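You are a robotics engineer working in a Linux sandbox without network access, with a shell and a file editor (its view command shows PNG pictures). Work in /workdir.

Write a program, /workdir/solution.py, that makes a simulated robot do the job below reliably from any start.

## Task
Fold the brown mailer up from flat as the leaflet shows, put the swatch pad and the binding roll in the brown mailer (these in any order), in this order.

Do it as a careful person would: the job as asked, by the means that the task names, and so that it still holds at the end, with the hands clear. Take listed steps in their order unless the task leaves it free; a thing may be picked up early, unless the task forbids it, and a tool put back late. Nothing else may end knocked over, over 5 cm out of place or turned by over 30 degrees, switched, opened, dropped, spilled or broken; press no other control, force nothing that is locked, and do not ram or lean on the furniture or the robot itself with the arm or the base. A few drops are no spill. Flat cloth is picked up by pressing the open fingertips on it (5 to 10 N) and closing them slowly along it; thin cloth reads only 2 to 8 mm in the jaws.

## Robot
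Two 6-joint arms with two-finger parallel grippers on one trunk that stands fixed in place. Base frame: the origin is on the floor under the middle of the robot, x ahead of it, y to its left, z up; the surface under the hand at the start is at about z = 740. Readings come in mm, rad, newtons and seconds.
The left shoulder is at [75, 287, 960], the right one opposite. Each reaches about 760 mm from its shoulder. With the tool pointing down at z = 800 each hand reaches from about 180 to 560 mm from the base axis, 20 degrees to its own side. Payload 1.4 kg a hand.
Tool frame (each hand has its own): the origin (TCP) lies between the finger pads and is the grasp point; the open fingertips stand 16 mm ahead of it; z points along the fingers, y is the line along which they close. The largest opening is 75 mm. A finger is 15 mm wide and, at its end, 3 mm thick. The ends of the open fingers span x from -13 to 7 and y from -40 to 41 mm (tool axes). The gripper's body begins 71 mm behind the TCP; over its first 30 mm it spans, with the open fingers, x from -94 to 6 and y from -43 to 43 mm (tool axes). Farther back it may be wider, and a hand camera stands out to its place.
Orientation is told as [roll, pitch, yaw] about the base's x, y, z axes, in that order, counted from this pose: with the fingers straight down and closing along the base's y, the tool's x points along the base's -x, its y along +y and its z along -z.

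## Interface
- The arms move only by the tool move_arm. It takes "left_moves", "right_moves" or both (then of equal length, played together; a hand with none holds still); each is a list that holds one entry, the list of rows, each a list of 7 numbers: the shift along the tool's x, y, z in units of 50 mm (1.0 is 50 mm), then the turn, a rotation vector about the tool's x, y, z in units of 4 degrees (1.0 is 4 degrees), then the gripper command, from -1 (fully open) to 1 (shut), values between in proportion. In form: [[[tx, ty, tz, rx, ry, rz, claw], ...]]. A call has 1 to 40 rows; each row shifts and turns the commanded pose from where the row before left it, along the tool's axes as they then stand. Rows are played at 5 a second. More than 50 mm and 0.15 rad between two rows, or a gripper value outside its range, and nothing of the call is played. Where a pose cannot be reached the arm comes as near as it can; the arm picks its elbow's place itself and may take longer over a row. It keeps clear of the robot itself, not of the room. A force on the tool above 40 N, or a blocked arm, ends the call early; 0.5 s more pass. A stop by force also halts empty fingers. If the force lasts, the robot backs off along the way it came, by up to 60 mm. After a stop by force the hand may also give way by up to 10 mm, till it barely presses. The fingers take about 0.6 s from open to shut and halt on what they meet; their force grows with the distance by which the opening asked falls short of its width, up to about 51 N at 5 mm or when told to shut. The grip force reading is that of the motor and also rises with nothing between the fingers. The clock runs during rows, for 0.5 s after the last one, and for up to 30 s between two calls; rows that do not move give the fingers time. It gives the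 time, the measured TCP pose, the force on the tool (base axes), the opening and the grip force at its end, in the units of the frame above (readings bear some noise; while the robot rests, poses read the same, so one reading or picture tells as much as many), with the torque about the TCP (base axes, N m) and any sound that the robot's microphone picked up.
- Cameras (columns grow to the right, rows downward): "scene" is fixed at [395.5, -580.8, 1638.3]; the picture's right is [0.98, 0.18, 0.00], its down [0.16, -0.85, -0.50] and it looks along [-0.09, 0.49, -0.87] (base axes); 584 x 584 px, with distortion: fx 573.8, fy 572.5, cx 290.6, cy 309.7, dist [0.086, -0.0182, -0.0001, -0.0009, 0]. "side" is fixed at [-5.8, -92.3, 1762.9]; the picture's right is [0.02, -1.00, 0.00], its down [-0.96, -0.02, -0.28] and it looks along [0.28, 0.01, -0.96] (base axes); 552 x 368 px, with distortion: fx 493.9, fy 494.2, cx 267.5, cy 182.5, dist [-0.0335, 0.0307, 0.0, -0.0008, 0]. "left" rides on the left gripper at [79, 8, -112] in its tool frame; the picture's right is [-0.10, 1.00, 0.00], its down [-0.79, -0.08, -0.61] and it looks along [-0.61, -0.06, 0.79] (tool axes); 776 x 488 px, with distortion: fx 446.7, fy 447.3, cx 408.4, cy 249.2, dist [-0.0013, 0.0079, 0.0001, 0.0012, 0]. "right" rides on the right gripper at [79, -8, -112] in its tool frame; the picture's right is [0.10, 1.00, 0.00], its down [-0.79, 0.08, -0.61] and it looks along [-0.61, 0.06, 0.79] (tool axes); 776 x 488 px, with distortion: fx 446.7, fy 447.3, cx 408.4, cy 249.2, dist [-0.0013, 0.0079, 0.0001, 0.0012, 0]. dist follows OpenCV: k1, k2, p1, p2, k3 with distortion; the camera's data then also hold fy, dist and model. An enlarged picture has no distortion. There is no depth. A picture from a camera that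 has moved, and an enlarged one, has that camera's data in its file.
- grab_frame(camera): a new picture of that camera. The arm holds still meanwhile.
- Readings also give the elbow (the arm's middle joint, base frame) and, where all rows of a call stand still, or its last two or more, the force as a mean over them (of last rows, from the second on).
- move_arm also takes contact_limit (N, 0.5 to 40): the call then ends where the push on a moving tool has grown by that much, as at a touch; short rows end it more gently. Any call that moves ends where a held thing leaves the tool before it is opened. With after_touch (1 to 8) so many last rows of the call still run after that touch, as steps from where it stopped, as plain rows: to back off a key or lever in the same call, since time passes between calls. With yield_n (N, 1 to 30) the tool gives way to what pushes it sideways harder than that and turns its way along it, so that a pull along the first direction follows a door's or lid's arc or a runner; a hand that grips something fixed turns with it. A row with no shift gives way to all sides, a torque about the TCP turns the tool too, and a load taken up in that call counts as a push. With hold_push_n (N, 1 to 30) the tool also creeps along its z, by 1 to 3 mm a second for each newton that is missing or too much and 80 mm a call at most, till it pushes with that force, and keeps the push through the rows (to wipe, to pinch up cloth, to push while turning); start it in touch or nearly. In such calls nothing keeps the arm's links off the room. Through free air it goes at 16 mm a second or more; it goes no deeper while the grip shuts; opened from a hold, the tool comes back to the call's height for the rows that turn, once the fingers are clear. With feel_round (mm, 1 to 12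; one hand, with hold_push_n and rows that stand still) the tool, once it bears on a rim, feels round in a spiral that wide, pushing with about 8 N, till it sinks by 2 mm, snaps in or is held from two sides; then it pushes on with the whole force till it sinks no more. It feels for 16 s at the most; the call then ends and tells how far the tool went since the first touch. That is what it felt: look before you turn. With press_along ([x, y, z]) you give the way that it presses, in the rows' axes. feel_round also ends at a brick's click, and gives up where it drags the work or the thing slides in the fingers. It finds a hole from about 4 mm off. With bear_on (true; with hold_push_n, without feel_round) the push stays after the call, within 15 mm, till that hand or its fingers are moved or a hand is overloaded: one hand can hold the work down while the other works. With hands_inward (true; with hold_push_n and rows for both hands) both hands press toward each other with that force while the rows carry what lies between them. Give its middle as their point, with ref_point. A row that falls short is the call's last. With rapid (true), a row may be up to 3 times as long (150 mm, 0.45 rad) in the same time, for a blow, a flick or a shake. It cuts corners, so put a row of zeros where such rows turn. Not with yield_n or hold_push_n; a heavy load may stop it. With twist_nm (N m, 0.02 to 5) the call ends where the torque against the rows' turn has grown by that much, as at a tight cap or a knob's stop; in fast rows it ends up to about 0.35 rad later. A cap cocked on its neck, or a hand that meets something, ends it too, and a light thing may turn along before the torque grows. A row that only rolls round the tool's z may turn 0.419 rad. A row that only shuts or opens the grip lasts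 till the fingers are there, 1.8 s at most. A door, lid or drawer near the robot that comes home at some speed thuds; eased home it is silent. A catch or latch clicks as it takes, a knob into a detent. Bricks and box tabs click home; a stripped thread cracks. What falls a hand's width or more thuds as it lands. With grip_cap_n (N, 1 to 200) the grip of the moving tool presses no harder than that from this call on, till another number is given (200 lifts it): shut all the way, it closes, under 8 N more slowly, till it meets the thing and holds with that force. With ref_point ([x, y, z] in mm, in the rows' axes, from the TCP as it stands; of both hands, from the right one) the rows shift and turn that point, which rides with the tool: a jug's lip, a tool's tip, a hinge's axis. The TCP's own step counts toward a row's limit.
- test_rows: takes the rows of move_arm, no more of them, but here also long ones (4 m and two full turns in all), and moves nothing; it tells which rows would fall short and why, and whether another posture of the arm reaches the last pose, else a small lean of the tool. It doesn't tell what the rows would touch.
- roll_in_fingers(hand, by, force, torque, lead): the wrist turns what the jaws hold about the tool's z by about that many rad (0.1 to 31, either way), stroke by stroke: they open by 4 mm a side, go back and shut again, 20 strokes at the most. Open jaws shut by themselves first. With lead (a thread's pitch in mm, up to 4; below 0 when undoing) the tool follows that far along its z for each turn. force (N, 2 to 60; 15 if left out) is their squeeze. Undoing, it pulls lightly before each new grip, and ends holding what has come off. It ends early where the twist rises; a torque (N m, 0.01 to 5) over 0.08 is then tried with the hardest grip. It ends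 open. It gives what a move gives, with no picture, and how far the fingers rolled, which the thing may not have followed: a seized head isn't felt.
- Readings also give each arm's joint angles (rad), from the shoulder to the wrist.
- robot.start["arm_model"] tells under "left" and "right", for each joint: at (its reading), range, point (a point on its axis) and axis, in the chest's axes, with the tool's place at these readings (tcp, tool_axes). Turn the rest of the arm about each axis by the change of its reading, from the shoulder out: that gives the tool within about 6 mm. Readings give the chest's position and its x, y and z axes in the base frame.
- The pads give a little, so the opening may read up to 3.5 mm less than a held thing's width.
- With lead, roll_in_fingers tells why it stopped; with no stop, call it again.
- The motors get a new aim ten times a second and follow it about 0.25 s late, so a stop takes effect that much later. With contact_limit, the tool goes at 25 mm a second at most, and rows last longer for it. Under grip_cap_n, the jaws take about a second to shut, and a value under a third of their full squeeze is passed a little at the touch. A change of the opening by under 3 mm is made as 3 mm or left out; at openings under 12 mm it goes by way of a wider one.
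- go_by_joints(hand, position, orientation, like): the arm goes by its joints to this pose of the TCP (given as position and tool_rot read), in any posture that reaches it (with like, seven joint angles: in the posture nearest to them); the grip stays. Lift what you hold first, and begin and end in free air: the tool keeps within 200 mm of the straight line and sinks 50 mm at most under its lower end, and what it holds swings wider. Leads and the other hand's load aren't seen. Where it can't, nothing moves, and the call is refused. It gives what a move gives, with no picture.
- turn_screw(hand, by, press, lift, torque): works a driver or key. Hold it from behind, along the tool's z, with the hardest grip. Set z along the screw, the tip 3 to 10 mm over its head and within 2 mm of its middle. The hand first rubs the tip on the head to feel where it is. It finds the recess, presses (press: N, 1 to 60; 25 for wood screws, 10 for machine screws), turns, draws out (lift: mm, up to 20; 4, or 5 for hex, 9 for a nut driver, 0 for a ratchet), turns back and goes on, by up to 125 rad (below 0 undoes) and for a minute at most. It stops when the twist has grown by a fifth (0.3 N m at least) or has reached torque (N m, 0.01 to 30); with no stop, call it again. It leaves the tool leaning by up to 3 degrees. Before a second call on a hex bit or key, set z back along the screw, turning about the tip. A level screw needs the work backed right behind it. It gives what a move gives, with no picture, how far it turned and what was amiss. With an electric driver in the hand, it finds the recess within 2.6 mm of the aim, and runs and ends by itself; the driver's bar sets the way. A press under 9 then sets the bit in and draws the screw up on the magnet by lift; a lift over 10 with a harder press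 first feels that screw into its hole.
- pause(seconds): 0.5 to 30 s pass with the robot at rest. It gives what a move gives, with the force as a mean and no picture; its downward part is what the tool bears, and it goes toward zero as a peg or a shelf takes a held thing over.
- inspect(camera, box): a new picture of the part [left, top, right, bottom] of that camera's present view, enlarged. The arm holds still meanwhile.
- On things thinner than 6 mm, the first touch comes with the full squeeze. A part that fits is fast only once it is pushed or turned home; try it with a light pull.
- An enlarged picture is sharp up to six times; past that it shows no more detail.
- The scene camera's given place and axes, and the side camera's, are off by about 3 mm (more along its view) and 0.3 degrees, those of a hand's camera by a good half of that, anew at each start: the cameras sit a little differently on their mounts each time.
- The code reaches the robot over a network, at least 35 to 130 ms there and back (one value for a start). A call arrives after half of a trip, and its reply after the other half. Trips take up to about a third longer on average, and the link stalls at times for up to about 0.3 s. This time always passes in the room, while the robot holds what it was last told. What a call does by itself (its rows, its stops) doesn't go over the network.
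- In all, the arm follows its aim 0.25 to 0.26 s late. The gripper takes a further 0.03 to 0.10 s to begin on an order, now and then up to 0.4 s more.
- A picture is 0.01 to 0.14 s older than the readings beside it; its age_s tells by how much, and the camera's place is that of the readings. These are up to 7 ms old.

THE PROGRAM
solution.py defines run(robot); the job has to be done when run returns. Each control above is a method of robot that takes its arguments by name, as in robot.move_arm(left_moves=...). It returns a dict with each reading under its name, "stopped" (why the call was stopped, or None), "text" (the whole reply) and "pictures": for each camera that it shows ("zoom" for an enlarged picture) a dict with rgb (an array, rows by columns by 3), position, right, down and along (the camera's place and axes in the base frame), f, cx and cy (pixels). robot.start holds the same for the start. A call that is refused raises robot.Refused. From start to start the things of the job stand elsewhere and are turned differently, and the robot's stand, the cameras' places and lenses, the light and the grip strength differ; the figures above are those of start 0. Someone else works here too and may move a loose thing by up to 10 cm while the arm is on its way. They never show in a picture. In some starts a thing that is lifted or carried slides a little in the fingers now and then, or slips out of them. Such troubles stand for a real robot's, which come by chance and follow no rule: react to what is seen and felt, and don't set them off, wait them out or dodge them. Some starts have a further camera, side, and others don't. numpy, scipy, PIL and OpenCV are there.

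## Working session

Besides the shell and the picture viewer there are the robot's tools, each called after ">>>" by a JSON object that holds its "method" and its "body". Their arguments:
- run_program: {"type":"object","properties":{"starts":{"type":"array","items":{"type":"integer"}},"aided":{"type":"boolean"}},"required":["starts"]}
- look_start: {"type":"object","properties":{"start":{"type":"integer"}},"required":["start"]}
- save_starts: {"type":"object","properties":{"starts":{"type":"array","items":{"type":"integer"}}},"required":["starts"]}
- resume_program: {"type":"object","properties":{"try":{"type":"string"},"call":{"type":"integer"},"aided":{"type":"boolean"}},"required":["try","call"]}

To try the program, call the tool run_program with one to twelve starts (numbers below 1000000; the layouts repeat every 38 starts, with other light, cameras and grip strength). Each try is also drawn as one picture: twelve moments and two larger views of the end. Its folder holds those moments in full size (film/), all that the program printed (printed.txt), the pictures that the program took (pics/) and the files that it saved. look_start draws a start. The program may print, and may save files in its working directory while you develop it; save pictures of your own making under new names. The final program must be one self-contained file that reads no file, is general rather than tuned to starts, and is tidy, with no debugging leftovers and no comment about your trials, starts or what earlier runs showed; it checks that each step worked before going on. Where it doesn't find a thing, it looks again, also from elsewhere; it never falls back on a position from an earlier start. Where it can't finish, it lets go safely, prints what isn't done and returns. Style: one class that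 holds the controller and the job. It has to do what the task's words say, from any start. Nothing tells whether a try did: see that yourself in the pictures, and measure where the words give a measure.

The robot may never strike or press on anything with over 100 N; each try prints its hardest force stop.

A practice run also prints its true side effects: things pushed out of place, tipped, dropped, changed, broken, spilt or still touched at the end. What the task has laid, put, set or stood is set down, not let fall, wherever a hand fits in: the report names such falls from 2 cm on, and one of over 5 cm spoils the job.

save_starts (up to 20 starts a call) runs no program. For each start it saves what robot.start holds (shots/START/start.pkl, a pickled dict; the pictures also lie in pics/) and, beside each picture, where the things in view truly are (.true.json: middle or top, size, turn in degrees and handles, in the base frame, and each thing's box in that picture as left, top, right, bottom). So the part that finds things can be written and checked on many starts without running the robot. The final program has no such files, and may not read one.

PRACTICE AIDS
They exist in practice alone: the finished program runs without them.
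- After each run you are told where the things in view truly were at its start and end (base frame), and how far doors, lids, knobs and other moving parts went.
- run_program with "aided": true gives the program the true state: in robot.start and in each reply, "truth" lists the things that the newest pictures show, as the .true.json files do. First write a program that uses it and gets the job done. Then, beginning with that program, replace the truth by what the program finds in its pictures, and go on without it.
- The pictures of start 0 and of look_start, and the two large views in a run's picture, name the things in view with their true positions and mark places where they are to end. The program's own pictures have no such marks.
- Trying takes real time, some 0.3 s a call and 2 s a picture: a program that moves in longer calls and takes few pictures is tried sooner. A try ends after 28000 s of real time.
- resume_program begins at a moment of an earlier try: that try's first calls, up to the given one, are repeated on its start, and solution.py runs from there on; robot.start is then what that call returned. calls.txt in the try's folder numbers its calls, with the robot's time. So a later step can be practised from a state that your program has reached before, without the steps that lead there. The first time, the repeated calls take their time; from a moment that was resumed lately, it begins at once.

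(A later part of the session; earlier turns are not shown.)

>>> {"method": "run_program", "body": {"starts": [0,7,31], "aided": true}}

```text
start 0: the program ran to its end; ended at 84 s after 41 calls; force stops 0; side effects: none; picture: runs/100_start0/film.png
truly, at the start (base frame, mm): brown mailer middle [264.0, 113.0, 741.0], turned -97.0 degrees; swatch pad middle [365.0, -191.0, 752.0], turned 107.0 degrees; brown mailer inside top [268.0, 113.0, 743.0], turned -97.0 degrees; binding roll middle [259.0, -192.0, 756.0], turned -101.0 degrees; brown mailer front wall middle [171.0, 124.0, 741.0], turned to 0.0 degrees (shut 90.0, open 0.0); brown mailer right outer wall middle [248.0, -18.0, 741.0], turned to 0.0 degrees (shut 90.0, open 0.0); brown mailer back wall middle [356.0, 102.0, 741.0], turned to -0.0 degrees (shut 90.0, open 0.0); tray middle [289.0, -385.0, 767.0], turned -90.0 degrees; brown mailer right front ear middle [157.0, -4.0, 741.0], turned to -0.0 degrees (shut 90.0, open 0.0); brown mailer right wall top middle [244.0, -51.0, 741.0], turned to 0.0 degrees (shut 90.0, open 0.0); brown mailer right back ear middle [340.0, -25.0, 741.0], turned to 0.0 degrees (shut 90.0, open 0.0); brown mailer right inner wall middle [240.0, -82.0, 741.0], turned to 0.0 degrees (shut 90.0, open 0.0); brown mailer left outer wall middle [279.0, 245.0, 741.0], turned to 0.0 degrees (shut 90.0, open 0.0); brown mailer left front ear middle [188.0, 252.0, 741.0], turned to -0.0 degrees (shut 90.0, open 0.0); brown mailer left back ear middle [370.0, 230.0, 741.0], turned to 0.0 degrees (shut 90.0, open 0.0); brown mailer lid middle [447.0, 91.0, 741.0], turned to -0.0 degrees (shut 90.0, open 0.0)
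truly, at the end (base frame, mm): brown mailer middle [264.0, 113.0, 741.0], turned -97.0 degrees; swatch pad middle [365.0, -191.0, 752.0], turned 107.0 degrees; brown mailer inside top [268.0, 113.0, 743.0], turned -97.0 degrees; binding roll middle [259.0, -192.0, 756.0], turned -101.0 degrees; brown mailer left outer wall middle [279.0, 245.0, 741.0], turned to 0.0 degrees (shut 90.0, open 0.0); brown mailer right outer wall middle [248.0, -18.0, 741.0], turned to 0.0 degrees (shut 90.0, open 0.0); brown mailer left wall top middle [283.0, 277.0, 741.0], turned to 0.0 degrees (shut 90.0, open 0.0); brown mailer right wall top middle [244.0, -51.0, 741.0], turned to 0.0 degrees (shut 90.0, open 0.0); brown mailer left front ear middle [188.0, 252.0, 741.0], turned to -0.0 degrees (shut 90.0, open 0.0); brown mailer right front ear middle [157.0, -4.0, 741.0], turned to -0.0 degrees (shut 90.0, open 0.0); brown mailer right inner wall middle [240.0, -82.0, 741.0], turned to 0.0 degrees (shut 90.0, open 0.0); brown mailer left inner wall middle [287.0, 309.0, 741.0], turned to 0.0 degrees (shut 90.0, open 0.0); brown mailer right back ear middle [340.0, -25.0, 741.0], turned to 0.0 degrees (shut 90.0, open 0.0); brown mailer left back ear middle [370.0, 230.0, 741.0], turned to 0.0 degrees (shut 90.0, open 0.0); brown mailer front wall middle [171.0, 124.0, 741.0], turned to 0.0 degrees (shut 90.0, open 0.0); brown mailer back wall middle [356.0, 102.0, 741.0], turned to -0.0 degrees (shut 90.0, open 0.0)
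truly, parts that move: brown mailer front wall turns from 90 (shut) to 0 (open) degrees: 0 at the start, 0 to 0 on the way, 0 at the end; brown mailer right outer wall turns from 90 (shut) to 0 (open) degrees: 0 at the start, 0 to 0 on the way, 0 at the end; brown mailer back wall turns from 90 (shut) to 0 (open) degrees: -0 at the start, -0 to -0 on the way, -0 at the end; brown mailer right front ear turns from 90 (shut) to 0 (open) degrees: -0 at the start, -0 to -0 on the way, -0 at the end; brown mailer right wall top turns from 90 (shut) to 0 (open) degrees: 0 at the start, 0 to 0 on the way, 0 at the end; brown mailer right back ear turns from 90 (shut) to 0 (open) degrees: 0 at the start, 0 to 0 on the way, 0 at the end; brown mailer right inner wall turns from 90 (shut) to 0 (open) degrees: 0 at the start, 0 to 0 on the way, 0 at the end; brown mailer left outer wall turns from 90 (shut) to 0 (open) degrees: 0 at the start, 0 to 0 on the way, 0 at the end

start 7: the program ran to its end; ended at 208 s after 81 calls; force stops 0; side effects: none; picture: runs/100_start7/film.png
truly, at the start (base frame, mm): brown mailer middle [434.0, 243.0, 741.0], turned -45.0 degrees; swatch pad middle [412.0, -35.0, 752.0], turned -41.0 degrees; brown mailer inside top [437.0, 246.0, 743.0], turned -45.0 degrees; binding roll middle [292.0, -22.0, 756.0], turned -62.0 degrees; brown mailer left front ear middle [278.0, 268.0, 741.0], turned to -0.0 degrees (shut 90.0, open 0.0); brown mailer front wall middle [369.0, 177.0, 741.0], turned to 0.0 degrees (shut 90.0, open 0.0); brown mailer left outer wall middle [340.0, 336.0, 741.0], turned to 0.0 degrees (shut 90.0, open 0.0); brown mailer left wall top middle [317.0, 359.0, 741.0], turned to 0.0 degrees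 (shut 90.0, open 0.0); brown mailer left inner wall middle [294.0, 381.0, 741.0], turned to 0.0 degrees (shut 90.0, open 0.0); tray middle [389.0, -235.0, 767.0], turned -90.0 degrees; brown mailer left back ear middle [408.0, 398.0, 741.0], turned to 0.0 degrees (shut 90.0, open 0.0); brown mailer back wall middle [500.0, 309.0, 741.0], turned to -0.0 degrees (shut 90.0, open 0.0); cloth middle [380.0, -579.0, 741.0], its own corners [[245.0, -392.0, 741.0], [246.0, -752.0, 742.0], [506.0, -761.0, 741.0], [506.0, -401.0, 741.0]], 100% lying open; brown mailer right front ear middle [461.0, 87.0, 741.0], turned to -0.0 degrees (shut 90.0, open 0.0); green tag middle [555.0, -420.0, 780.0], turned -90.0 degrees; brown mailer right outer wall middle [528.0, 149.0, 741.0], turned to 0.0 degrees (shut 90.0, open 0.0)
truly, at the end (base frame, mm): brown mailer middle [417.0, 206.0, 742.0], turned -82.0 degrees; swatch pad middle [539.0, -67.0, 752.0], turned 63.0 degrees; brown mailer inside top [421.0, 206.0, 743.0], turned -82.0 degrees; binding roll middle [292.0, -22.0, 756.0], turned -62.0 degrees; brown mailer left inner wall middle [390.0, 401.0, 742.0], turned to -0.0 degrees (shut 90.0, open 0.0); brown mailer right front ear middle [344.0, 66.0, 742.0], turned to 0.6 degrees (shut 90.0, open 0.0); brown mailer right inner wall middle [444.0, 11.0, 742.0], turned to 0.0 degrees (shut 90.0, open 0.0); brown mailer left wall top middle [394.0, 369.0, 742.0], turned to 0.6 degrees (shut 90.0, open 0.0); brown mailer right wall top middle [440.0, 43.0, 742.0], turned to 0.7 degrees (shut 90.0, open 0.0); brown mailer left front ear middle [308.0, 320.0, 742.0], turned to 0.1 degrees (shut 90.0, open 0.0); brown mailer left outer wall middle [399.0, 337.0, 742.0],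 turned to -0.0 degrees (shut 90.0, open 0.0); brown mailer right outer wall middle [435.0, 75.0, 742.0], turned to -0.0 degrees (shut 90.0, open 0.0); brown mailer left back ear middle [490.0, 346.0, 742.0], turned to 0.1 degrees (shut 90.0, open 0.0); brown mailer right back ear middle [526.0, 91.0, 742.0], turned to 0.1 degrees (shut 90.0, open 0.0); tray middle [389.0, -235.0, 767.0], turned -90.0 degrees; brown mailer front wall middle [325.0, 193.0, 742.0], turned to 0.1 degrees (shut 90.0, open 0.0)
truly, parts that move: brown mailer left front ear turns from 90 (shut) to 0 (open) degrees: -0 at the start, -0 to 0.1 on the way, 0.1 at the end; brown mailer front wall turns from 90 (shut) to 0 (open) degrees: 0 at the start, 0 to 0.1 on the way, 0.1 at the end; brown mailer left outer wall turns from 90 (shut) to 0 (open) degrees: 0 at the start, 0 to 0 on the way, -0 at the end; brown mailer left wall top turns from 90 (shut) to 0 (open) degrees: 0 at the start, 0 to 0.6 on the way, 0.6 at the end; brown mailer left inner wall turns from 90 (shut) to 0 (open) degrees: 0 at the start, 0 to 0 on the way, -0 at the end; brown mailer left back ear turns from 90 (shut) to 0 (open) degrees: 0 at the start, 0 to 0.1 on the way, 0.1 at the end; brown mailer back wall turns from 90 (shut) to 0 (open) degrees: -0 at the start, -0 to -0 on the way, -0 at the end; brown mailer right front ear turns from 90 (shut) to 0 (open) degrees: -0 at the start, -0 to 0.6 on the way, 0.6 at the end

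start 31: the program ran to its end; ended at 121 s after 57 calls; force stops 0; side effects: none; picture: runs/100_start31/film.png
truly, at the start (base frame, mm): brown mailer middle [422.0, -22.0, 741.0], turned -70.0 degrees; swatch pad middle [375.0, -246.0, 752.0], turned -159.0 degrees; brown mailer inside top [426.0, -21.0, 743.0], turned -70.0 degrees; binding roll middle [254.0, -223.0, 756.0], turned 75.0 degrees; brown mailer right front ear middle [380.0, -175.0, 741.0], turned to -0.0 degrees (shut 90.0, open 0.0); brown mailer right wall top middle [479.0, -177.0, 741.0], turned to 0.0 degrees (shut 90.0, open 0.0); brown mailer right outer wall middle [468.0, -147.0, 741.0], turned to 0.0 degrees (shut 90.0, open 0.0); brown mailer right inner wall middle [490.0, -207.0, 741.0], turned to 0.0 degrees (shut 90.0, open 0.0); brown mailer front wall middle [335.0, -54.0, 741.0], turned to 0.0 degrees (shut 90.0, open 0.0); tray middle [389.0, -435.0, 767.0], turned -90.0 degrees; brown mailer right back ear middle [553.0, -111.0, 741.0], turned to 0.0 degrees (shut 90.0, open 0.0); brown mailer left inner wall middle [355.0, 162.0, 741.0], turned to 0.0 degrees (shut 90.0, open 0.0); door lever middle [714.0, 511.0, 1021.0], turned to -0.0 degrees (shut 0.0, open 40.0); brown mailer left wall top middle [365.0, 132.0, 741.0], turned to 0.0 degrees (shut 90.0, open 0.0); brown mailer left front ear middle [292.0, 67.0, 741.0], turned to -0.0 degrees (shut 90.0, open 0.0); brown mailer back wall middle [510.0, 10.0, 741.0], turned to -0.0 degrees (shut 90.0, open 0.0)
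truly, at the end (base frame, mm): brown mailer middle [417.0, 73.0, 742.0], turned -80.0 degrees; swatch pad middle [379.0, -261.0, 752.0], turned -179.0 degrees; brown mailer inside top [421.0, 74.0, 743.0], turned -80.0 degrees; binding roll middle [254.0, -223.0, 756.0], turned 75.0 degrees; brown mailer left inner wall middle [381.0, 267.0, 742.0], turned to -0.0 degrees (shut 90.0, open 0.0); brown mailer left wall top middle [387.0, 235.0, 742.0], turned to 0.5 degrees (shut 90.0, open 0.0); brown mailer right inner wall middle [453.0, -120.0, 742.0], turned to 0.0 degrees (shut 90.0, open 0.0); brown mailer left front ear middle [303.0, 183.0, 742.0], turned to 0.1 degrees (shut 90.0, open 0.0); tray middle [389.0, -435.0, 767.0], turned -90.0 degrees; brown mailer left outer wall middle [393.0, 204.0, 742.0], turned to -0.0 degrees (shut 90.0, open 0.0); brown mailer right wall top middle [447.0, -89.0, 742.0], turned to 0.2 degrees (shut 90.0, open 0.0); brown mailer right front ear middle [350.0, -70.0, 742.0], turned to 0.1 degrees (shut 90.0, open 0.0); brown mailer right outer wall middle [441.0, -57.0, 741.0], turned to -0.0 degrees (shut 90.0, open 0.0); brown mailer left back ear middle [484.0, 216.0, 742.0], turned to 0.1 degrees (shut 90.0, open 0.0); leaflet middle [667.0, -344.0, 873.0], turned -96.0 degrees; brown mailer front wall middle [326.0, 57.0, 742.0], turned to 0.1 degrees (shut 90.0, open 0.0)
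truly, parts that move: brown mailer right front ear turns from 90 (shut) to 0 (open) degrees: -0 at the start, -0 to 0.1 on the way, 0.1 at the end; brown mailer right wall top turns from 90 (shut) to 0 (open) degrees: 0 at the start, 0 to 0.2 on the way, 0.2 at the end; brown mailer right outer wall turns from 90 (shut) to 0 (open) degrees: 0 at the start, 0 to 0 on the way, -0 at the end; brown mailer right inner wall turns from 90 (shut) to 0 (open) degrees: 0 at the start, 0 to 0 on the way, 0 at the end; brown mailer front wall turns from 90 (shut) to 0 (open) degrees: 0 at the start, 0 to 0.1 on the way, 0.1 at the end; brown mailer right back ear turns from 90 (shut) to 0 (open) degrees: 0 at the start, 0 to 0.1 on the way, 0.1 at the end; brown mailer left inner wall turns from 90 (shut) to 0 (open) degrees: 0 at the start, 0 to 0 on the way, -0 at the end; door lever turns from 0 (shut) to 40 (open) degrees: -0 at the start, -0 to -0 on the way, -0 at the end
```

```bash
cd /workdir && ls && cat f.sh && W=160 ./f.sh 100_start0 | head -60
```

```text
b.sh
cal.py
caldata.py
cho.py
dev.py
dry.py
e.py
ed.py
f.sh
fits.pkl
geo.py
grid0.pkl
grid1.pkl
layouts.pkl
lib.py
mk.sh
mont.py
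n.sh
o1.txt
o2.txt
off.py
pics
r.sh
runs
sh.py
shots
smoke.py
solution.py
src
src_088
src_093
src_099
start0
sweep.pkl
t1.py
t10.py
t11.py
t12.py
t13.py
t14.py
t15.py
t16.py
t17.py
t18.py
t19.py
t2.py
t20.py
t21.py
t22.py
t23.py
t24.py
t25.py
t26.py
t27.py
t3.py
t30.py
t31.py
t32.py
t33.py
t34.py
t35.py
t36.py
t37.py
t38.py
t39.py
t4.py
t40.py
t41.py
t42.py
t43.py
t44.py
t5.py
t50.py
t51.py
t52.py
t6.py
t60.py
t61.py
t62.py
t63.py
t64.py
t65.py
t66.py
t67.py
t68.py
t69.py
t7.py
t70.py
t71.py
t72.py
t8.py
t9.py
top.py
v
vis.py
#!/bin/bash
# f.sh run_dir_glob [pattern]
cat runs/$1*/notes.txt | grep -E "${2:-.}" | sed -E 's/ e\([^)]*\)//; s/leg \[[^]]*\] \[[^]]*\]/leg/' | cut -c1-${W:-110}
== stage 0 at 0.0
survey [263.  109.6  -7.3] gauge [-0.6 -3.7 -0.5] cpu 45
   saw22 roll [ 256 -194    0] 0.68 err[0 1 0] z756
   saw22  pad [ 362 -196  110] 0.05 err[ 0 -1  4] z752
   saw23 roll [ 254 -196    0] 0.45 err[-2 -1  0] z756
   saw23  pad [ 358 -196  110] 0.83 err[-4 -1  4] z752
   saw24 roll [ 256 -198    0] 0.65 err[ 0 -3  0] z756
   saw24  pad [ 362 -200  110] 0.47 err[ 0 -5  4] z752
== stage 1 at 73.5
[74] pose [263.  109.6  -7.3] 42.8 goal [374. 165.   3.] 4.7: r(186,380,171) F(-4,1,-1) g75/0   
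[74] drag [374. 165.   3.] [(array([-35. , 132. ,   3.8]), -26), (array([-35. , 132. ,   3.8]), -26)]: r(186,380,171) F(-4,1,-1) g75/0   
EXC Trouble a move ended early (right hand out of reach, approached as far as the arm can) ['place_blank:1582', 'drag:1559', 'play:1729', 'play:767']
[84] end: l(-36,131,78) F(1,-1,0) g0/40   
[84] end: r(-28,134,82) F(1,-1,0) g0/39   
```

```bash
cd /workdir && wc -l src/*.py solution.py && cat src/e_pack.py
```

```text
   273 src/a2_eye.py
   111 src/a3_room.py
   195 src/a_head.py
   255 src/b_arm.py
   110 src/c_see.py
   357 src/d_job.py
   353 src/e_pack.py
     3 src/exp.py
     6 src/fine.py
   102 src/harness.py
  1765 solution.py
  3530 total
    # ---- Finding and carrying the things

    def right_step(self, point, yaw, roll, lean, opening, **more):
        """A step of the right hand, for a point and a yaw in the base frame."""
        origin, axes, _ = self.frame('right')
        return Step((point - origin) @ axes, tool(self.pose[2] - yaw, roll, lean), opening, **more)

    def grasp(self, name, pose, lean, twist=0, roll=0, slack=12):
        """The step at which the open fingers of the right hand stand round a thing at a pose."""
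        _, width, height = THINGS[name]
        level = TABLE + height / 2 + 1 + CARD * self.in_box(pose) + abs(roll) / 2
        return self.right_step(vec(*pose[:2], level), pose[2] + twist, roll, lean, width + slack,
                               ref=(0, 0, 8))

    def in_box(self, pose):
        u, v, _ = (pose - self.pose) @ spin((0, 0, self.pose[2]))
        return abs(u) < 50 and abs(v) < 85

    def glance(self, names, centre, far):
        """Notes where the right hand now sees these things; gives the view and the scores."""
        view, scores = self.sight('right', self.shoot('right')), {}
        for name, least in names.items():
            pose, scores[name] = seek_thing(view, name, centre, far)
            self.saw(name, pose, scores[name])
            if scores[name] > least:
                self.things[name] = pose
        return view, scores

    def find_things(self, names, least_views=1):
        """Looks over the table and into the mailer till these things are found; gives the views."""
        stands = [self.right_step(vec(x, self.pose[1] - far, TABLE + 170), yaw, 0, lean, JAWS)
                  for x, far, yaw, lean in LOOKOUTS]
        stands.insert(2 if self.angles else len(stands), BOX_VIEW)
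        best, views = dict.fromkeys(names, 0.3), []
        for stand in stands:
            self.fly(stand)
            view, scores = self.glance(best, (390, self.pose[1] - 220), 310)
            best = {name: max(best[name], scores[name]) for name in names}
            views.append(view)
            if min(best.values()) > 0.6 and len(views) >= least_views:
                break
        for name in names:
            if best[name] <= 0.3:
                raise Trouble(f'the {name} is not to be seen')
        return views

    def footprint(self, name):
        return moved(FOOTPRINTS[name], self.things[name])

    def surroundings(self, but=None):
        """Points on all that stands up from the table, but for one thing."""
        card = card_points(self.pose, self.angles)
        return cKDTree(np.vstack(
            [card[card[:, 2] > TABLE + 8], piled(self.clutter, (15, 35, 55))]
            + [piled(self.footprint(name), (12, THINGS[name][2])) for name in THINGS if name != but]))

    def strain(self, hand, step, around, pose=None):
        """How near the hand comes to its reach, the chest or anything else, at and over a step."""
        balls, radii = hand_balls(step.opening)
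        place, turn = self.target(hand, step, pose)
        room = min(self.inverse(hand, place + up * UP, turn)[1] for up in (0, 85))
        centres = place + balls @ turn.T + np.multiply.outer((0, 30, 60, 85), [UP])
        chest = np.hypot(np.maximum(centres[..., 0] - CHEST_FRONT, 0),
                         np.maximum(abs(centres[..., 2] - CHEST_LEVEL) - 30, 0))
        near = around.query(centres, distance_upper_bound=62)[0]
        gaps = vec(room / 2, (chest - radii).min(), (near - radii).min())
        return (np.maximum(16 - gaps, 0) ** 2).sum() + 1000 * (room < 10)

    def rate_spots(self, name, poses, taken):
        """How badly a thing would fit at each pose, between these points and the table's edges."""
        points = np.array([moved(FOOTPRINTS[name][::2], pose) for pose in poses])
        slack = np.minimum(taken.query(points + 12 * UP, distance_upper_bound=30)[0],
                           inset(self.table, points)).min(1)
        return np.maximum(22 - slack, 0) ** 2

    def free_spots(self, name, needed):
        """The nearest poses at which a thing would be out of the way, each with its cost."""
        poses = lattice((220, 12), (220, 12), (90, 30)) + (*self.things[name][:2], 30)
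        poses = poses[(poses[:, 0] > 215)
                      & (np.linalg.norm(poses[:, :2] - self.shoulder('right')[:2], axis=1) < 540)]
        taken = cKDTree(np.vstack([self.surroundings(name).data, needed + 12 * UP]))
        costs = (2 * self.rate_spots(name, poses, taken)
                 + np.linalg.norm((poses - self.things[name])[:, :2], axis=1) / 3)
        return [(costs[best], poses[best]) for best in costs.argsort()[:150]]

    def box_spots(self, name):
        """Poses for a thing in the mailer, each with its cost; the roll goes in the far half."""
        spots = lattice((6, 6), (50 if name == PAD else 8, 8), (60, 15))
        spots += (-3, 0 if name == PAD else 50, 30)
        poses = spots @ spin((0, 0, self.pose[2])).T + self.pose
        costs = self.rate_spots(name, poses, self.surroundings(name))
        return [(costs[best], poses[best]) for best in costs.argsort()[:150]]

    def plan_carry(self, name, spots):
        """The least awkward way to one of the spots: the hand's lean, its grip and the goal."""
        around, pose, plans = self.surroundings(name), self.things[name], []
        grips = list(product((0, -180), (0, -12, 12), (21, 13)) if name == PAD
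                     else product(range(-60, 121, 15), [0], (21, 13)))
        for lean in (0, 12, 21, 29, 36):
            takes = [self.strain('right', self.grasp(name, pose, lean, twist, roll, slack), around)
                     + max(abs(pose[2] + twist - 30) - 80, 0) ** 2 / 4 + 5 * (abs(roll) + 21 - slack)
                     for twist, roll, slack in grips]
            puts = [cost + self.strain('right', self.grasp(name, goal, lean), around)
                    for cost, goal in spots]
            plans.append((min(takes) + min(puts) + lean, lean, grips[np.argmin(takes)],
                          spots[np.argmin(puts)][1]))
        cost, *plan = min(plans)
        self.note(f'plan {cost:.0f} {plan}')
        if cost >= 1000:
            raise Trouble(f'the {name} is out of reach')
        return plan

    def round_lid(self, start, end):
        """The steps that lead the right hand from one step to another, clear of a standing lid."""
        def aside(step):
            u, v, z = step.point
            return [self.within_reach('right', step._replace(point=vec(u - 12 * (u < 20), out, z)))
                    for out in np.arange(v + 60, 280, 60) if u > -60]

        if self.angles.get('back', 0) < 45:
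            return [end]
        return [*aside(start), *aside(end)[::-1], end]

    def fly(self, step):
        """Brings the empty right hand to a step, or as near to it as it reaches."""
        _, axes, mirror = self.frame('right')
        here = Step(self.tip('right'), axes.T @ self.aim['right'][1] @ mirror)
        self.travel('right', *self.round_lid(here, self.within_reach('right', step)))

    def approach(self, name, find_spots):
        """Brings the open hand over a thing; gives the steps that take and put it, and the goal."""
        for _ in range(4):
            lean, grip, goal = self.plan_carry(name, find_spots())
            believed = self.things[name]
            self.fly(drawn_back(self.grasp(name, believed, min(lean, 15), grip[0], 0, 21), 80, 10))
            if self.glance({name: 0.4}, believed, 120)[1][name] <= 0.4:
                self.find_things([name])
                continue
            change = self.things[name] - believed
            change[2] = (change[2] + 90) % 180 - 90 if name == PAD else 0
            if np.linalg.norm(change) < 15:
                pose = vec(*self.things[name][:2], believed[2] + change[2])
                return self.grasp(name, pose, lean, *grip), self.grasp(name, goal, lean), goal
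        raise Trouble(f'the hand does not get over the {name}')

    def set_down(self, step):
        """Lowers what the right hand holds till it stands, lets go and draws the hand away."""
        step = step._replace(opening=None)
        self.move('right', drawn_back(step, 0, 10)._replace(speed=15),
                  step._replace(push=-2 * UP, speed=3), step._replace(push=-2 * UP), carrying=True)
        self.note('down')
        if self.tip('right', step.ref)[2] > step.point[2] + 18:
            raise Trouble('something is in the way')
        self.grip('right', self.width('right') + 12, grip_cap_n=200)
        self.move('right', drawn_back(step, 0, 30)._replace(speed=10), drawn_back(step, 0, 75))

    def carry(self, name, find_spots, height):
        """Takes a thing, lifts it that high, sets it down at a spot and looks if it lies there."""
        take, put, goal = self.approach(name, find_spots)
        start, end = (drawn_back(step, 0, height)._replace(opening=0) for step in (take, put))
        there, back = self.round_lid(start, end), self.round_lid(end, start)
        self.move('right', drawn_back(take, 0, 40), take._replace(speed=8), take)
        self.note('at')
        if self.tip('right', take.ref)[2] > take.point[2] + 9:
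            raise Trouble(f'the fingers have come down on the {name}')
        self.grip('right', 0, grip_cap_n=25)
        self.note('grip')
        if not 20 < self.width('right') < THINGS[name][1] + 8:
            raise Trouble(f'the {name} is not between the fingers')
        try:
            self.move('right', start._replace(speed=12), carrying=True)
            self.travel('right', *there, carrying=True)
            self.note('over')
            self.set_down(put)
        except Trouble:
            if self.opening['right'] == 0 and self.width('right') > 20:
                self.move('right', Step(vec(*self.tip('right')[:2], start.point[2])), carrying=True)
                self.travel('right', *back, carrying=True)
                self.set_down(take)
            raise
        self.things[name] = goal * (1, 1, name == PAD)
        self.move('right', self.within_reach('right', drawn_back(put, 60, 40)))
        if self.glance({name: 0.3}, goal, 40)[1][name] <= 0.3:
            raise Trouble(f'the {name} is not where it was put')

    def try_carry(self, name, find_spots, height):
        try:
            self.carry(name, find_spots, height)
        except Trouble as trouble:
            self.note(f'TROUBLE {trouble}')
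            self.grip('right', JAWS, grip_cap_n=200)
            self.withdraw('right')
            self.find_things(THINGS)

    # ---- Making room

    def way_to(self, goal):
        """The poses through which the mailer slides to a goal."""
        length = np.linalg.norm((goal - self.pose) * (1, 1, 3))
        return np.linspace(self.pose, goal, int(length / 15) + 2)[1:]

    def drawback(self, pose):
        """How badly a pose suits the folding, the way there included."""
        x, y, yaw = pose
        way = np.linspace(self.pose, pose, 4)[1:]
        reach = ((x - 402) / 25) ** 2 + ((y - 130) / 95) ** 4 + ((yaw - 7 - y / 50) / 5) ** 2
        clutter = (nearness(HIGH_SWEEP, pose, self.clutter, 15).sum()
                   + sum(nearness(BLANK, each, self.clutter, 10).sum() for each in way))
        overhang = np.maximum(12 - inset(self.table, moved(FOOTING, pose)), 0)
        in_the_way = sum(any(nearness(area, each, self.footprint(name), 9).any() for area, each
                             in ((LOW_SWEEP, pose), (BLANK, way[0]), (BLANK, way[1])))
                         for name in THINGS)
        return (reach + clutter / 25 + (overhang ** 2).sum() / 30 + in_the_way
                + np.linalg.norm((pose - self.pose) * (1, 1, 3)) / 300)

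    def clear_way(self, *areas):
        """Moves the things off these areas of the table."""
        needed = np.vstack(areas)
        for _ in range(7):
            blocking = [name for name in THINGS
                        if cKDTree(needed).query(self.footprint(name))[0].min() < 9]
            if not blocking:
                return
            self.try_carry(blocking[0], partial(self.free_spots, blocking[0], needed), 42)
        raise Trouble(f'the {blocking[0]} stays in the way')

    def slide(self, steps, goal):
        """Slides the mailer to a pose under the fingertips that stand on it at these steps."""
        orders = {hand: [] for hand in steps}
        pushes = {}
        for hand, step in steps.items():
            course = self.target(hand, step, goal)[0] - self.target(hand, step)[0]
            pushes[hand] = 3.5 * course @ self.frame(hand)[1] / max(np.linalg.norm(course), 8) - 7 * UP
        way = self.way_to(goal)
        for self.pose in (self.pose, *way, goal, goal):
            for hand, step in steps.items():
                orders[hand] += self.straight(hand, [step._replace(push=pushes[hand])])
        self.play(orders)
        self.note('slid')

    def drag(self, goal):
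        """Drags the flat blank to a pose with the shut fingers of both hands."""
        around = self.surroundings()
        options = [Step(vec(*spot, CARD + lean / 10), tool(yaw, 0, lean), 0) for spot in DRAG_SPOTS
                   for yaw in (0, -30, -60, -90) for lean in (10, 22, 34)]

        def awkwardness(hand, step):
            return sum(self.strain(hand, step, around, pose) - step.point[1] / 10 + 500 * (
                inset(self.table, self.frame(hand, pose)[0] + self.frame(hand, pose)[1] @ step.point)
                < 15) for pose in (self.pose, goal))

        def both(way, *changes):
            self.play({hand: way(hand, [step._replace(point=step.point + up * UP, **more)
                                        for up, more in changes]) for hand, step in steps.items()})

        steps = {hand: min(options, key=partial(awkwardness, hand)) for hand in HANDS}
        self.note(f'drag {goal} {[(s.point, round(awkwardness(h, s))) for h, s in steps.items()]}')
        self.play({hand: self.swing(hand, drawn_back(step, 0, 75)) for hand, step in steps.items()})
        both(self.straight, (10, {}), (0, {'speed': 4}), (0, {'push': -7 * UP, 'rows': 2}))
        self.slide(steps, goal)
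        both(self.straight, (0, {'push': -5 * UP, 'rows': 2}), (12, {'speed': 6}), (80, {}))
        self.play({hand: self.swing(hand, self.within_reach(hand, OVERVIEW)) for hand in HANDS})
        self.look('left', far=120)

    def make_room(self):
        """Learns where everything is, and brings the blank to where both hands can fold it."""
        views = self.survey()
        self.park('left')
        views += self.find_things(THINGS, 3)
        self.table, self.clutter = map_table(
            views, np.vstack([moved(BLANK.data, self.pose), *map(self.footprint, THINGS)]))

    def place_blank(self):
        for attempt in range(5):
            goal = min(lattice((24, 8), (120, 10), (6, 3)) + (398, 135, 9), key=self.drawback)
            self.note(f'pose {self.pose} {self.drawback(self.pose):.1f} goal {goal} {self.drawback(goal):.1f}')
            if self.drawback(self.pose) < self.drawback(goal) + 1.2 + attempt:
                return self.clear_way(moved(LOW_SWEEP.data, self.pose))
            self.clear_way(moved(LOW_SWEEP.data, goal),
                           *(moved(BLANK.data, pose) for pose in self.way_to(goal)))
            self.drag(goal)
        raise Trouble('the blank does not follow the fingers')

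    # ---- The job

    def stages(self):
        def levers():
            self.park('right')
            self.bend('left', 'front', 12, self.crease_wall, 'front')
            self.bend('left', 'back', 9, self.crease_wall, 'back')
            self.park('left')

        def lid():
            self.hold('right', (-26, 55), (-100, -50, 8), 0)
            self.bend('left', 'back', 45, self.lift_lid)

        def back():
            self.bend('left', 'back', 82, self.raise_back_wall)
            self.unhold('right')

        def front():
            self.hold('left', (16, 40), (-10, 0, 34), pull=(-3, 0))
            self.bend('right', 'front', 76, self.raise_front_wall)

        def ears(hand):
            for wall in ('back', 'front'):
                self.bend(hand, f'{hand} {wall} ear', 72, self.fold_ear, wall)

        def ears_l():
            self.unhold('left')
            self.hold('right', (15, 40), (-32, 0, 42))
            self.review('left')
            ears('left')
            self.bend('left', 'front', 80, self.square_front_wall)

        def side_r():
            self.unhold('right')
            self.hold('left', (8, 36), (-20, 0, 36))
            self.find_things(THINGS)
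            self.clear_way(moved(LOW_SWEEP.data, self.pose))
            self.fly(OVERVIEW)
            self.bend('right', 'right outer', 25, self.raise_side)

        def hand_over():
            if self.pose[1] > 130:
                goal = vec(self.pose[0], 115, self.pose[2])
                self.clear_way(moved(PACKING_ROOM, goal))
                self.fly(Step((-70, 330, 150), OVERVIEW.turn))
                self.slide({'left': Step(vec(*self.tip('left')[:2], CARD + 2))}, goal)
            self.unhold('left')
            self.look('left', far=120)
            self.travel('left', self.within_reach('left', Step((-70, 310, 170), OVERVIEW.turn)))
            self.review('right')

        def pack():
            for name in THINGS:
                for _ in range(5):
                    self.try_carry(name, partial(self.box_spots, name), 82)
                    if self.in_box(self.things[name]):
                        break
            self.travel('right', self.within_reach('right', BOX_VIEW))
            self.glance(dict.fromkeys(THINGS, 0.3), self.pose, 110)

        return [self.make_room, self.place_blank, levers, lid, back, front, lambda: ears('right'), ears_l,
                lambda: self.bend('left', 'left outer', 25, self.raise_side), lambda: self.close_side('left'),
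                side_r, lambda: self.close_side('right'), hand_over, pack]

    def note(self, text):
        pass

    def saw(self, *a):
        pass
```

```bash
cd /workdir && cat src/a_head.py src/a3_room.py
```

```text
"""Folds the mailer up from its flat blank and packs the swatch pad and the binding roll.

Lengths are in mm, forces in N and angles in degrees, except for joint angles. Moves are
written in the mailer's frame: u toward the lid, v toward the moving hand's own side, z up.
"""
import re
from collections import namedtuple
from contextlib import suppress
from functools import lru_cache, partial
from itertools import product

import cv2
import numpy as np
from scipy.optimize import least_squares
from scipy.spatial import ConvexHull, cKDTree
from scipy.spatial.transform import Rotation

HANDS = ('left', 'right')
SIDE = {'left': 1, 'right': -1}
TABLE = 740.0
TABLE_COLOUR = (85, 104, 122)
CARD = 2.8
JAWS = 75.0
UP = np.array([0.0, 0.0, 1.0])
TIP = (0, 0, 16)
FINGERS_DOWN = np.diag([-1.0, 1.0, -1.0])

# The arm: link lengths, joint ranges, the motors' stiffness (N m / rad) and the joints' sag
# beyond the motors (degrees / N m).
UPPER_ARM, FOREARM, FOREARM_KINK, WRIST = 264.0, 252.2, 0.2408, 74.0
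WRIST_TO_TCP = np.array([43.8, 0.0, 166.4])
JOINT_MIN = np.array([-2.58, -1.53, 0.035, -1.535, -1.535, -2.059])
JOINT_MAX = np.array([2.58, 2.05, 3.05, 1.535, 1.535, 2.059])
STIFFNESS = np.array([300.0, 330.0, 400.0, 17.0, 15.0, 9.0])
SAG = np.array([0.07, 0.075, 0.02, 0.55, 0.7, 0.7])

# The front and the middle height of the chest's shelf.
CHEST_FRONT, CHEST_LEVEL = 130.0, 860.0

# The likely size of each error of an arm: joint zeros, sag and play of the joints,
# turn and shift of the arm's foot, turn and shift of the hand's camera.
ARM_ERRORS = np.r_[[2.5] * 6, 1e-3, 0.02, 0.03, 0.2, 0.25, 0.2, [1e-3] * 3, 0.3, 0.2, 0.2,
                   1, 1, 0.4, 6, 6, 5, [0.2] * 3, 1.5, 1.5, 2]

# The places, and the tool's yaw, roll and lean, from which the hands view the flat blank.
SURVEY = (((-30, 150, 170), (0, 0, -5)), ((0, 160, 110), (0, -12, 20)),
          ((-10, 120, 100), (0, 35, 10)), ((40, 120, 120), (40, 45, -10)),
          ((0, 140, 150), (35, 10, 0)), ((10, 90, 120), (-10, 20, 35)),
          ((-10, 140, 150), (-45, 0, 5)), ((-40, 110, 100), (-80, -15, 30)),
          ((0, 130, 120), (-95, -45, 5)), ((40, 140, 110), (-90, 20, 0)),
          ((20, 170, 170), (-85, 0, -10)))

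# From where the right hand looks for the things: x, how far right of the mailer, yaw and lean.
LOOKOUTS = ((390, 290, 90, -25), (330, 330, 0, -12), (400, 400, 60, -10), (290, 230, 90, -15),
            (450, 300, 110, -10))

# Where a fingertip may press on the flat blank to drag it.
DRAG_SPOTS = ((-93, 92), (-90, 130), (-35, 132), (0, 92), (35, 132), (92, 130), (93, 92))

# The things to pack, in the order in which they go in: length, width and height.
ROLL, PAD = 'binding roll', 'swatch pad'
THINGS = {ROLL: (54, 54, 32), PAD: (93, 53, 25)}

# One waypoint: the tool point `ref` goes to `point`, and the tool pushes there with `push`.
Step = namedtuple('Step', 'point turn opening push ref speed rows',
                  defaults=(None, None, (0, 0, 0), TIP, 30, 1))
Order = namedtuple('Order', 'place turn opening')
Push = namedtuple('Push', 'force ref')
NO_PUSH = Push(np.zeros(3), np.zeros(3))
Panel = namedtuple('Panel', 'parent hinge axis corners')
View = namedtuple('View', 'position axes focal centre dist colour card table')
Edges = namedtuple('Edges', 'chosen flat pixels across')
Fit = namedtuple('Fit', 'view pose angles edges pose_doubt angle_doubt')


class Trouble(Exception):
    """A step did not work."""


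def vec(*values):
    return np.array(values, float)


def spin(vector):
    """The rotation matrix of a rotation vector in degrees."""
    return cv2.Rodrigues(np.radians(np.asarray(vector, float)))[0]


def spin_of(matrix):
    return Rotation.from_matrix(matrix).as_rotvec(degrees=True)


def tool(yaw, roll=0, lean=0):
    """Fingers down, then leaned toward the camera, rolled toward the +y finger and yawed."""
    return spin((0, 0, yaw)) @ spin((-roll, 0, 0)) @ spin((0, -lean, 0)) @ FINGERS_DOWN


OVERVIEW = Step((-70, 220, 150), tool(-20, 5, 8))
BOX_VIEW = Step((-20, 185, 165), tool(-90), JAWS)


def drawn_back(step, far, up):
    """The step, taken back along the fingers and raised."""
    return step._replace(point=step.point - far * step.turn[:, 2] + up * UP)


def blend(x, table):
    """Interpolates the rows of a table whose first column is x."""
    table = np.array(table, float)
    return np.array([np.interp(x, table[:, 0], column) for column in table[:, 1:].T])


def subdivide(orders):
    """The orders, with more put between them wherever one row of move_arm would be too long."""
    close = orders[:1]
    for last, order in zip(orders, orders[1:]):
        shift, swing = order.place - last.place, spin_of(last.turn.T @ order.turn)
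        count = int(max(np.linalg.norm(shift) / 49, np.linalg.norm(swing) / 8.5)) + 1
        close += [Order(last.place + shift * part, last.turn @ spin(swing * part), order.opening)
                  for part in np.arange(1, count) / count] + [order]
    return close


def row_between(last, order):
    return np.r_[(order.place - last.place) @ last.turn / 50, spin_of(last.turn.T @ order.turn) / 4,
                 np.clip(1 - 2 * order.opening / JAWS, -1, 1)].round(7).tolist()


def inside(corners, points):
    """Which points lie in a convex polygon."""
    edges = np.roll(corners, -1, 0) - corners
    sides = (edges[:, 0] * (points[..., None, 1] - corners[:, 1])
             - edges[:, 1] * (points[..., None, 0] - corners[:, 0]))
    return (sides >= 0).all(-1) | (sides <= 0).all(-1)


def mailer_panels():
    """The panels of the flat blank, each with the hinge that joins it to its parent."""
    def across(*half):
        return np.array(half + tuple((u, -v) for u, v in half[::-1]), float)

    panels = {
        'floor': Panel(None, None, None, across((-64, 103.3), (64, 103.3))),
        'front': Panel('floor', (-64, 0), (0, 1), across((-122, 101.4), (-64, 101.4))),
        'back': Panel('floor', (64, 0), (0, -1), across((64, 101.4), (122, 101.4))),
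        'lid': Panel('back', (122, 0), (0, -1), across((122, 93), (247, 93))),
        'tuck': Panel('lid', (247, 0), (0, -1),
                      across((247, 88), (278, 88), (288, 85), (295.5, 77), (299, 65)))}
    ear = [(67, 100), (120, 100), (117.7, 135), (104, 161), (70, 161), (67, 157)]
    wing = [(126, 92), (129, 104), (138, 117), (155, 129.5), (178, 142), (223, 142), (240, 92)]
    for hand, s in SIDE.items():
        for name, parent, hinge, corners in (
                ('front ear', 'front', 100, [(-u, v) for u, v in ear]),
                ('back ear', 'back', 100, ear),
                ('wing', 'lid', 92, wing),
                ('outer', 'floor', 103.3,
                 [(-65.4, 103.3), (65.4, 103.3), (65.4, 161.3), (-65.4, 161.3)]),
                ('top', f'{hand} outer', 161.3,
                 [(-65.4, 161.3), (65.4, 161.3), (62, 168), (-62, 168)]),
                ('inner', f'{hand} top', 168, [(-62, 168), (62, 168), (58.7, 225), (-58.7, 225)]),
                ('back tab', f'{hand} inner', 225,
                 [(22, 225), (47, 225), (45.5, 228), (23.5, 228)]),
                ('front tab', f'{hand} inner', 225,
                 [(-22, 225), (-47, 225), (-45.5, 228), (-23.5, 228)])):
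            panels[f'{hand} {name}'] = Panel(parent, (0, s * hinge), (s, 0),
                                             np.array(corners) * (1.0, s))
    return panels


PANELS = mailer_panels()


def fold(angles):
    """Each panel's turn and shift from the flat blank, for the given crease angles."""
    frames = {'floor': (np.eye(3), np.zeros(3))}
    for name, panel in list(PANELS.items())[1:]:
        turn = spin(vec(*panel.axis, 0) * angles.get(name, 0))
        hinge = vec(*panel.hinge, CARD / 2)
        parent_turn, parent_shift = frames[panel.parent]
        frames[name] = parent_turn @ turn, parent_shift + parent_turn @ (hinge - turn @ hinge)
    return frames


def touch(names, angles, spot, turn):
    """Where the tip is when the shut fingers bear on the panels' outside, over a flat spot."""
    back = np.arange(66.0)
    half = np.interp(back, (0, 10, 25, 45, 65), (2.5, 4, 7, 14, 22))
    finger = np.vstack([np.c_[x, y, -back] for x in (5.5 + 0 * back, -6 - back)
                        for y in (half, -half)])
    panel_turn, panel_shift = fold(angles)[names[0]]
    finger = finger @ turn.T @ panel_turn + (*spot, 0)
    over = np.any([inside(PANELS[name].corners, finger) for name in names], 0)
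    return panel_turn @ (*spot, -finger[over, 2].max()) + panel_shift


def cells(xs, ys, z):
    return np.stack(np.broadcast_arrays(xs[:, None], ys, z), -1)


def seek_thing(view, name, centre, far):
    """The pose of the thing that best matches a view within that far, and how well (0 to 1)."""
    ticks = np.arange(-far - 60, far + 61, 2.0)
    plane = cells(centre[0] + ticks, centre[1] + ticks, TABLE + THINGS[name][2])
    colour = sample(view.colour, project(view, plane))
    (red, green, blue), chroma = cv2.split(colour), chroma_of(colour)
    offsets = cells(*[np.arange(-60, 61, 2.0)] * 2, 0)

    def match(mask, *parts):
        template = sum(weight * where / where.sum() for weight, where in parts)
        return cv2.matchTemplate(np.float32(mask), np.float32(template), cv2.TM_CCORR)

    def roll_scores(_):
        radius = np.linalg.norm(offsets, axis=-1)
        return match((red > 1.5 * green) & (red > 1.3 * blue), (-0.3, radius < 11),
                     (1, (radius > 15) & (radius < 27)), (-0.5, (radius > 28) & (radius < 34)))

    def pad_scores(yaw):
        along, across, _ = np.moveaxis(abs(offsets @ spin((0, 0, yaw))), -1, 0)
        beyond = np.maximum(along - 46.5, across - 26.5)
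        band = (beyond < 0) & (along < 17)
        white = match(np.clip((green - 115) / 40, 0, 1) * (abs(chroma) < 0.1), (-0.3, band),
                      (1, (beyond < 0) & (along > 18)), (-0.6, (beyond > 1) & (beyond < 7)))
        return white * np.minimum(match((blue > 1.25 * green) & (green < 95), (4, band)), 1)

    yaws = np.arange(0, 180, 4 if far < 150 else 10) if name == PAD else [0]
    scores = np.array(list(map(pad_scores if name == PAD else roll_scores, yaws)))
    best, row, column = np.unravel_index(scores.argmax(), scores.shape)
    return vec(*plane[row + 30, column + 30, :2], yaws[best]), scores.max()


def filled(corners):
    """Points spread over a convex polygon and along its rim."""
    corners, grid = np.array(corners, float), lattice((330, 10), (330, 10))
    rim = [np.linspace(a, b, int(np.linalg.norm(b - a) / 8) + 1, endpoint=False)
           for a, b in zip(corners, np.roll(corners, -1, 0))]
    return np.pad(np.vstack([grid[inside(corners, grid)], *rim]), ((0, 0), (0, 1)))


def moved(points, pose):
    """The points of something that lies on the table at x, y and yaw, in the base frame."""
    return points @ spin((0, 0, pose[2])).T + (pose[0], pose[1], TABLE)


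def piled(points, heights):
    return np.vstack([points + height * UP for height in heights])


def nearness(area, pose, points, margin):
    """How far each point comes inside this margin round an area of the mailer's frame."""
    local = (points - (pose[0], pose[1], TABLE)) @ spin((0, 0, pose[2]))
    return np.maximum(margin - area.query(local, distance_upper_bound=margin)[0], 0)


@lru_cache
def hand_balls(opening):
    """Balls that enclose a hand: their centres in the tool's frame, and their radii."""
    finger = ((0, -3, 12, 6), (-3, -2.5, -6, 9), (-19, -2.5, -6, 9), (-7, 1, -29, 13),
              (-36, 1, -29, 13), (-12, 5, -56, 18), (-40, 5, -56, 18), (-68, 5, -56, 18))
    balls = np.array([(x, s * (opening / 2 + y), z, r) for x, y, z, r in finger for s in (1, -1)]
                     + [(x, y, -85, 22) for x in (-75, -18) for y in (-22, 22)]
                     + [(-44, 0, -135, 32), (-44, 0, -180, 45), (86, 0, -124, 24)])
    return balls[:, :3], balls[:, 3]


PANEL_POINTS = [filled(panel.corners) for panel in PANELS.values()]
FOOTPRINTS = {ROLL: filled([27 * spin((0, 0, angle))[0, :2] for angle in range(0, 360, 30)]),
              PAD: filled([(46.5, 26.5), (46.5, -26.5), (-46.5, -26.5), (-46.5, 26.5)])}

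# Areas of the mailer's frame: the flat blank, where the hands sweep no higher than the things,
# where they come near anything taller, and the corners of what has to lie on the table.
BLANK = cKDTree(np.vstack(PANEL_POINTS))
LOW_SWEEP = cKDTree(np.vstack([
    BLANK.data, filled([(55, 275), (55, -275), (-75, -275), (-75, 275)]),
    filled([(-75, 180), (-75, -180), (-135, -170), (-170, -100), (-170, 100), (-135, 170)])]))
HIGH_SWEEP = cKDTree(np.vstack([BLANK.data, filled(
    [(92, 280), (92, -280), (55, -312), (-130, -318), (-190, -250), (-190, 250), (-130, 318),
     (55, 312)])]))
PACKING_ROOM = filled([(-90, 100), (-90, -130), (40, -130), (110, -185), (300, -185), (300, 100)])
FOOTING = np.array([(u, v, 0) for u, v in ((-64, 103), (-64, -103), (0, 190), (0, -235), (200, 0))])


def card_points(pose, angles):
    return np.vstack([points @ turn.T + shift
                      for points, turn, shift in zip(PANEL_POINTS, *placed(pose, angles))])


def map_table(views, known):
    """The table's edges, and the spots on it where something stands besides the known points."""
    def solid(mask):
        return cv2.morphologyEx(np.uint8(mask), cv2.MORPH_OPEN, np.ones((3, 3))) > 0

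    spots = cells(np.arange(60, 860, 5.0), np.arange(-560, 640, 5.0), TABLE)
    bare = solid(np.any([(sample(view.table, project(view, spots)) > 0.5)
                         & (np.linalg.norm(spots - view.position, axis=-1)
                            < 2.6 * (view.position[2] - TABLE)) for view in views], 0))
    covered = cKDTree(known).query(spots, distance_upper_bound=15)[0] < 15
    _, parts = cv2.connectedComponents(np.uint8(bare | covered))
    edges = ConvexHull(spots[bare & np.isin(parts, parts[covered])][:, :2]).equations
    return edges, spots[solid(~bare & ~covered & (inset(edges, spots) > 12))]


def inset(edges, points):
    """How far points lie inside the table's edges."""
    return -(points[..., :2] @ edges[:, :2].T + edges[:, 2]).max(-1)
```

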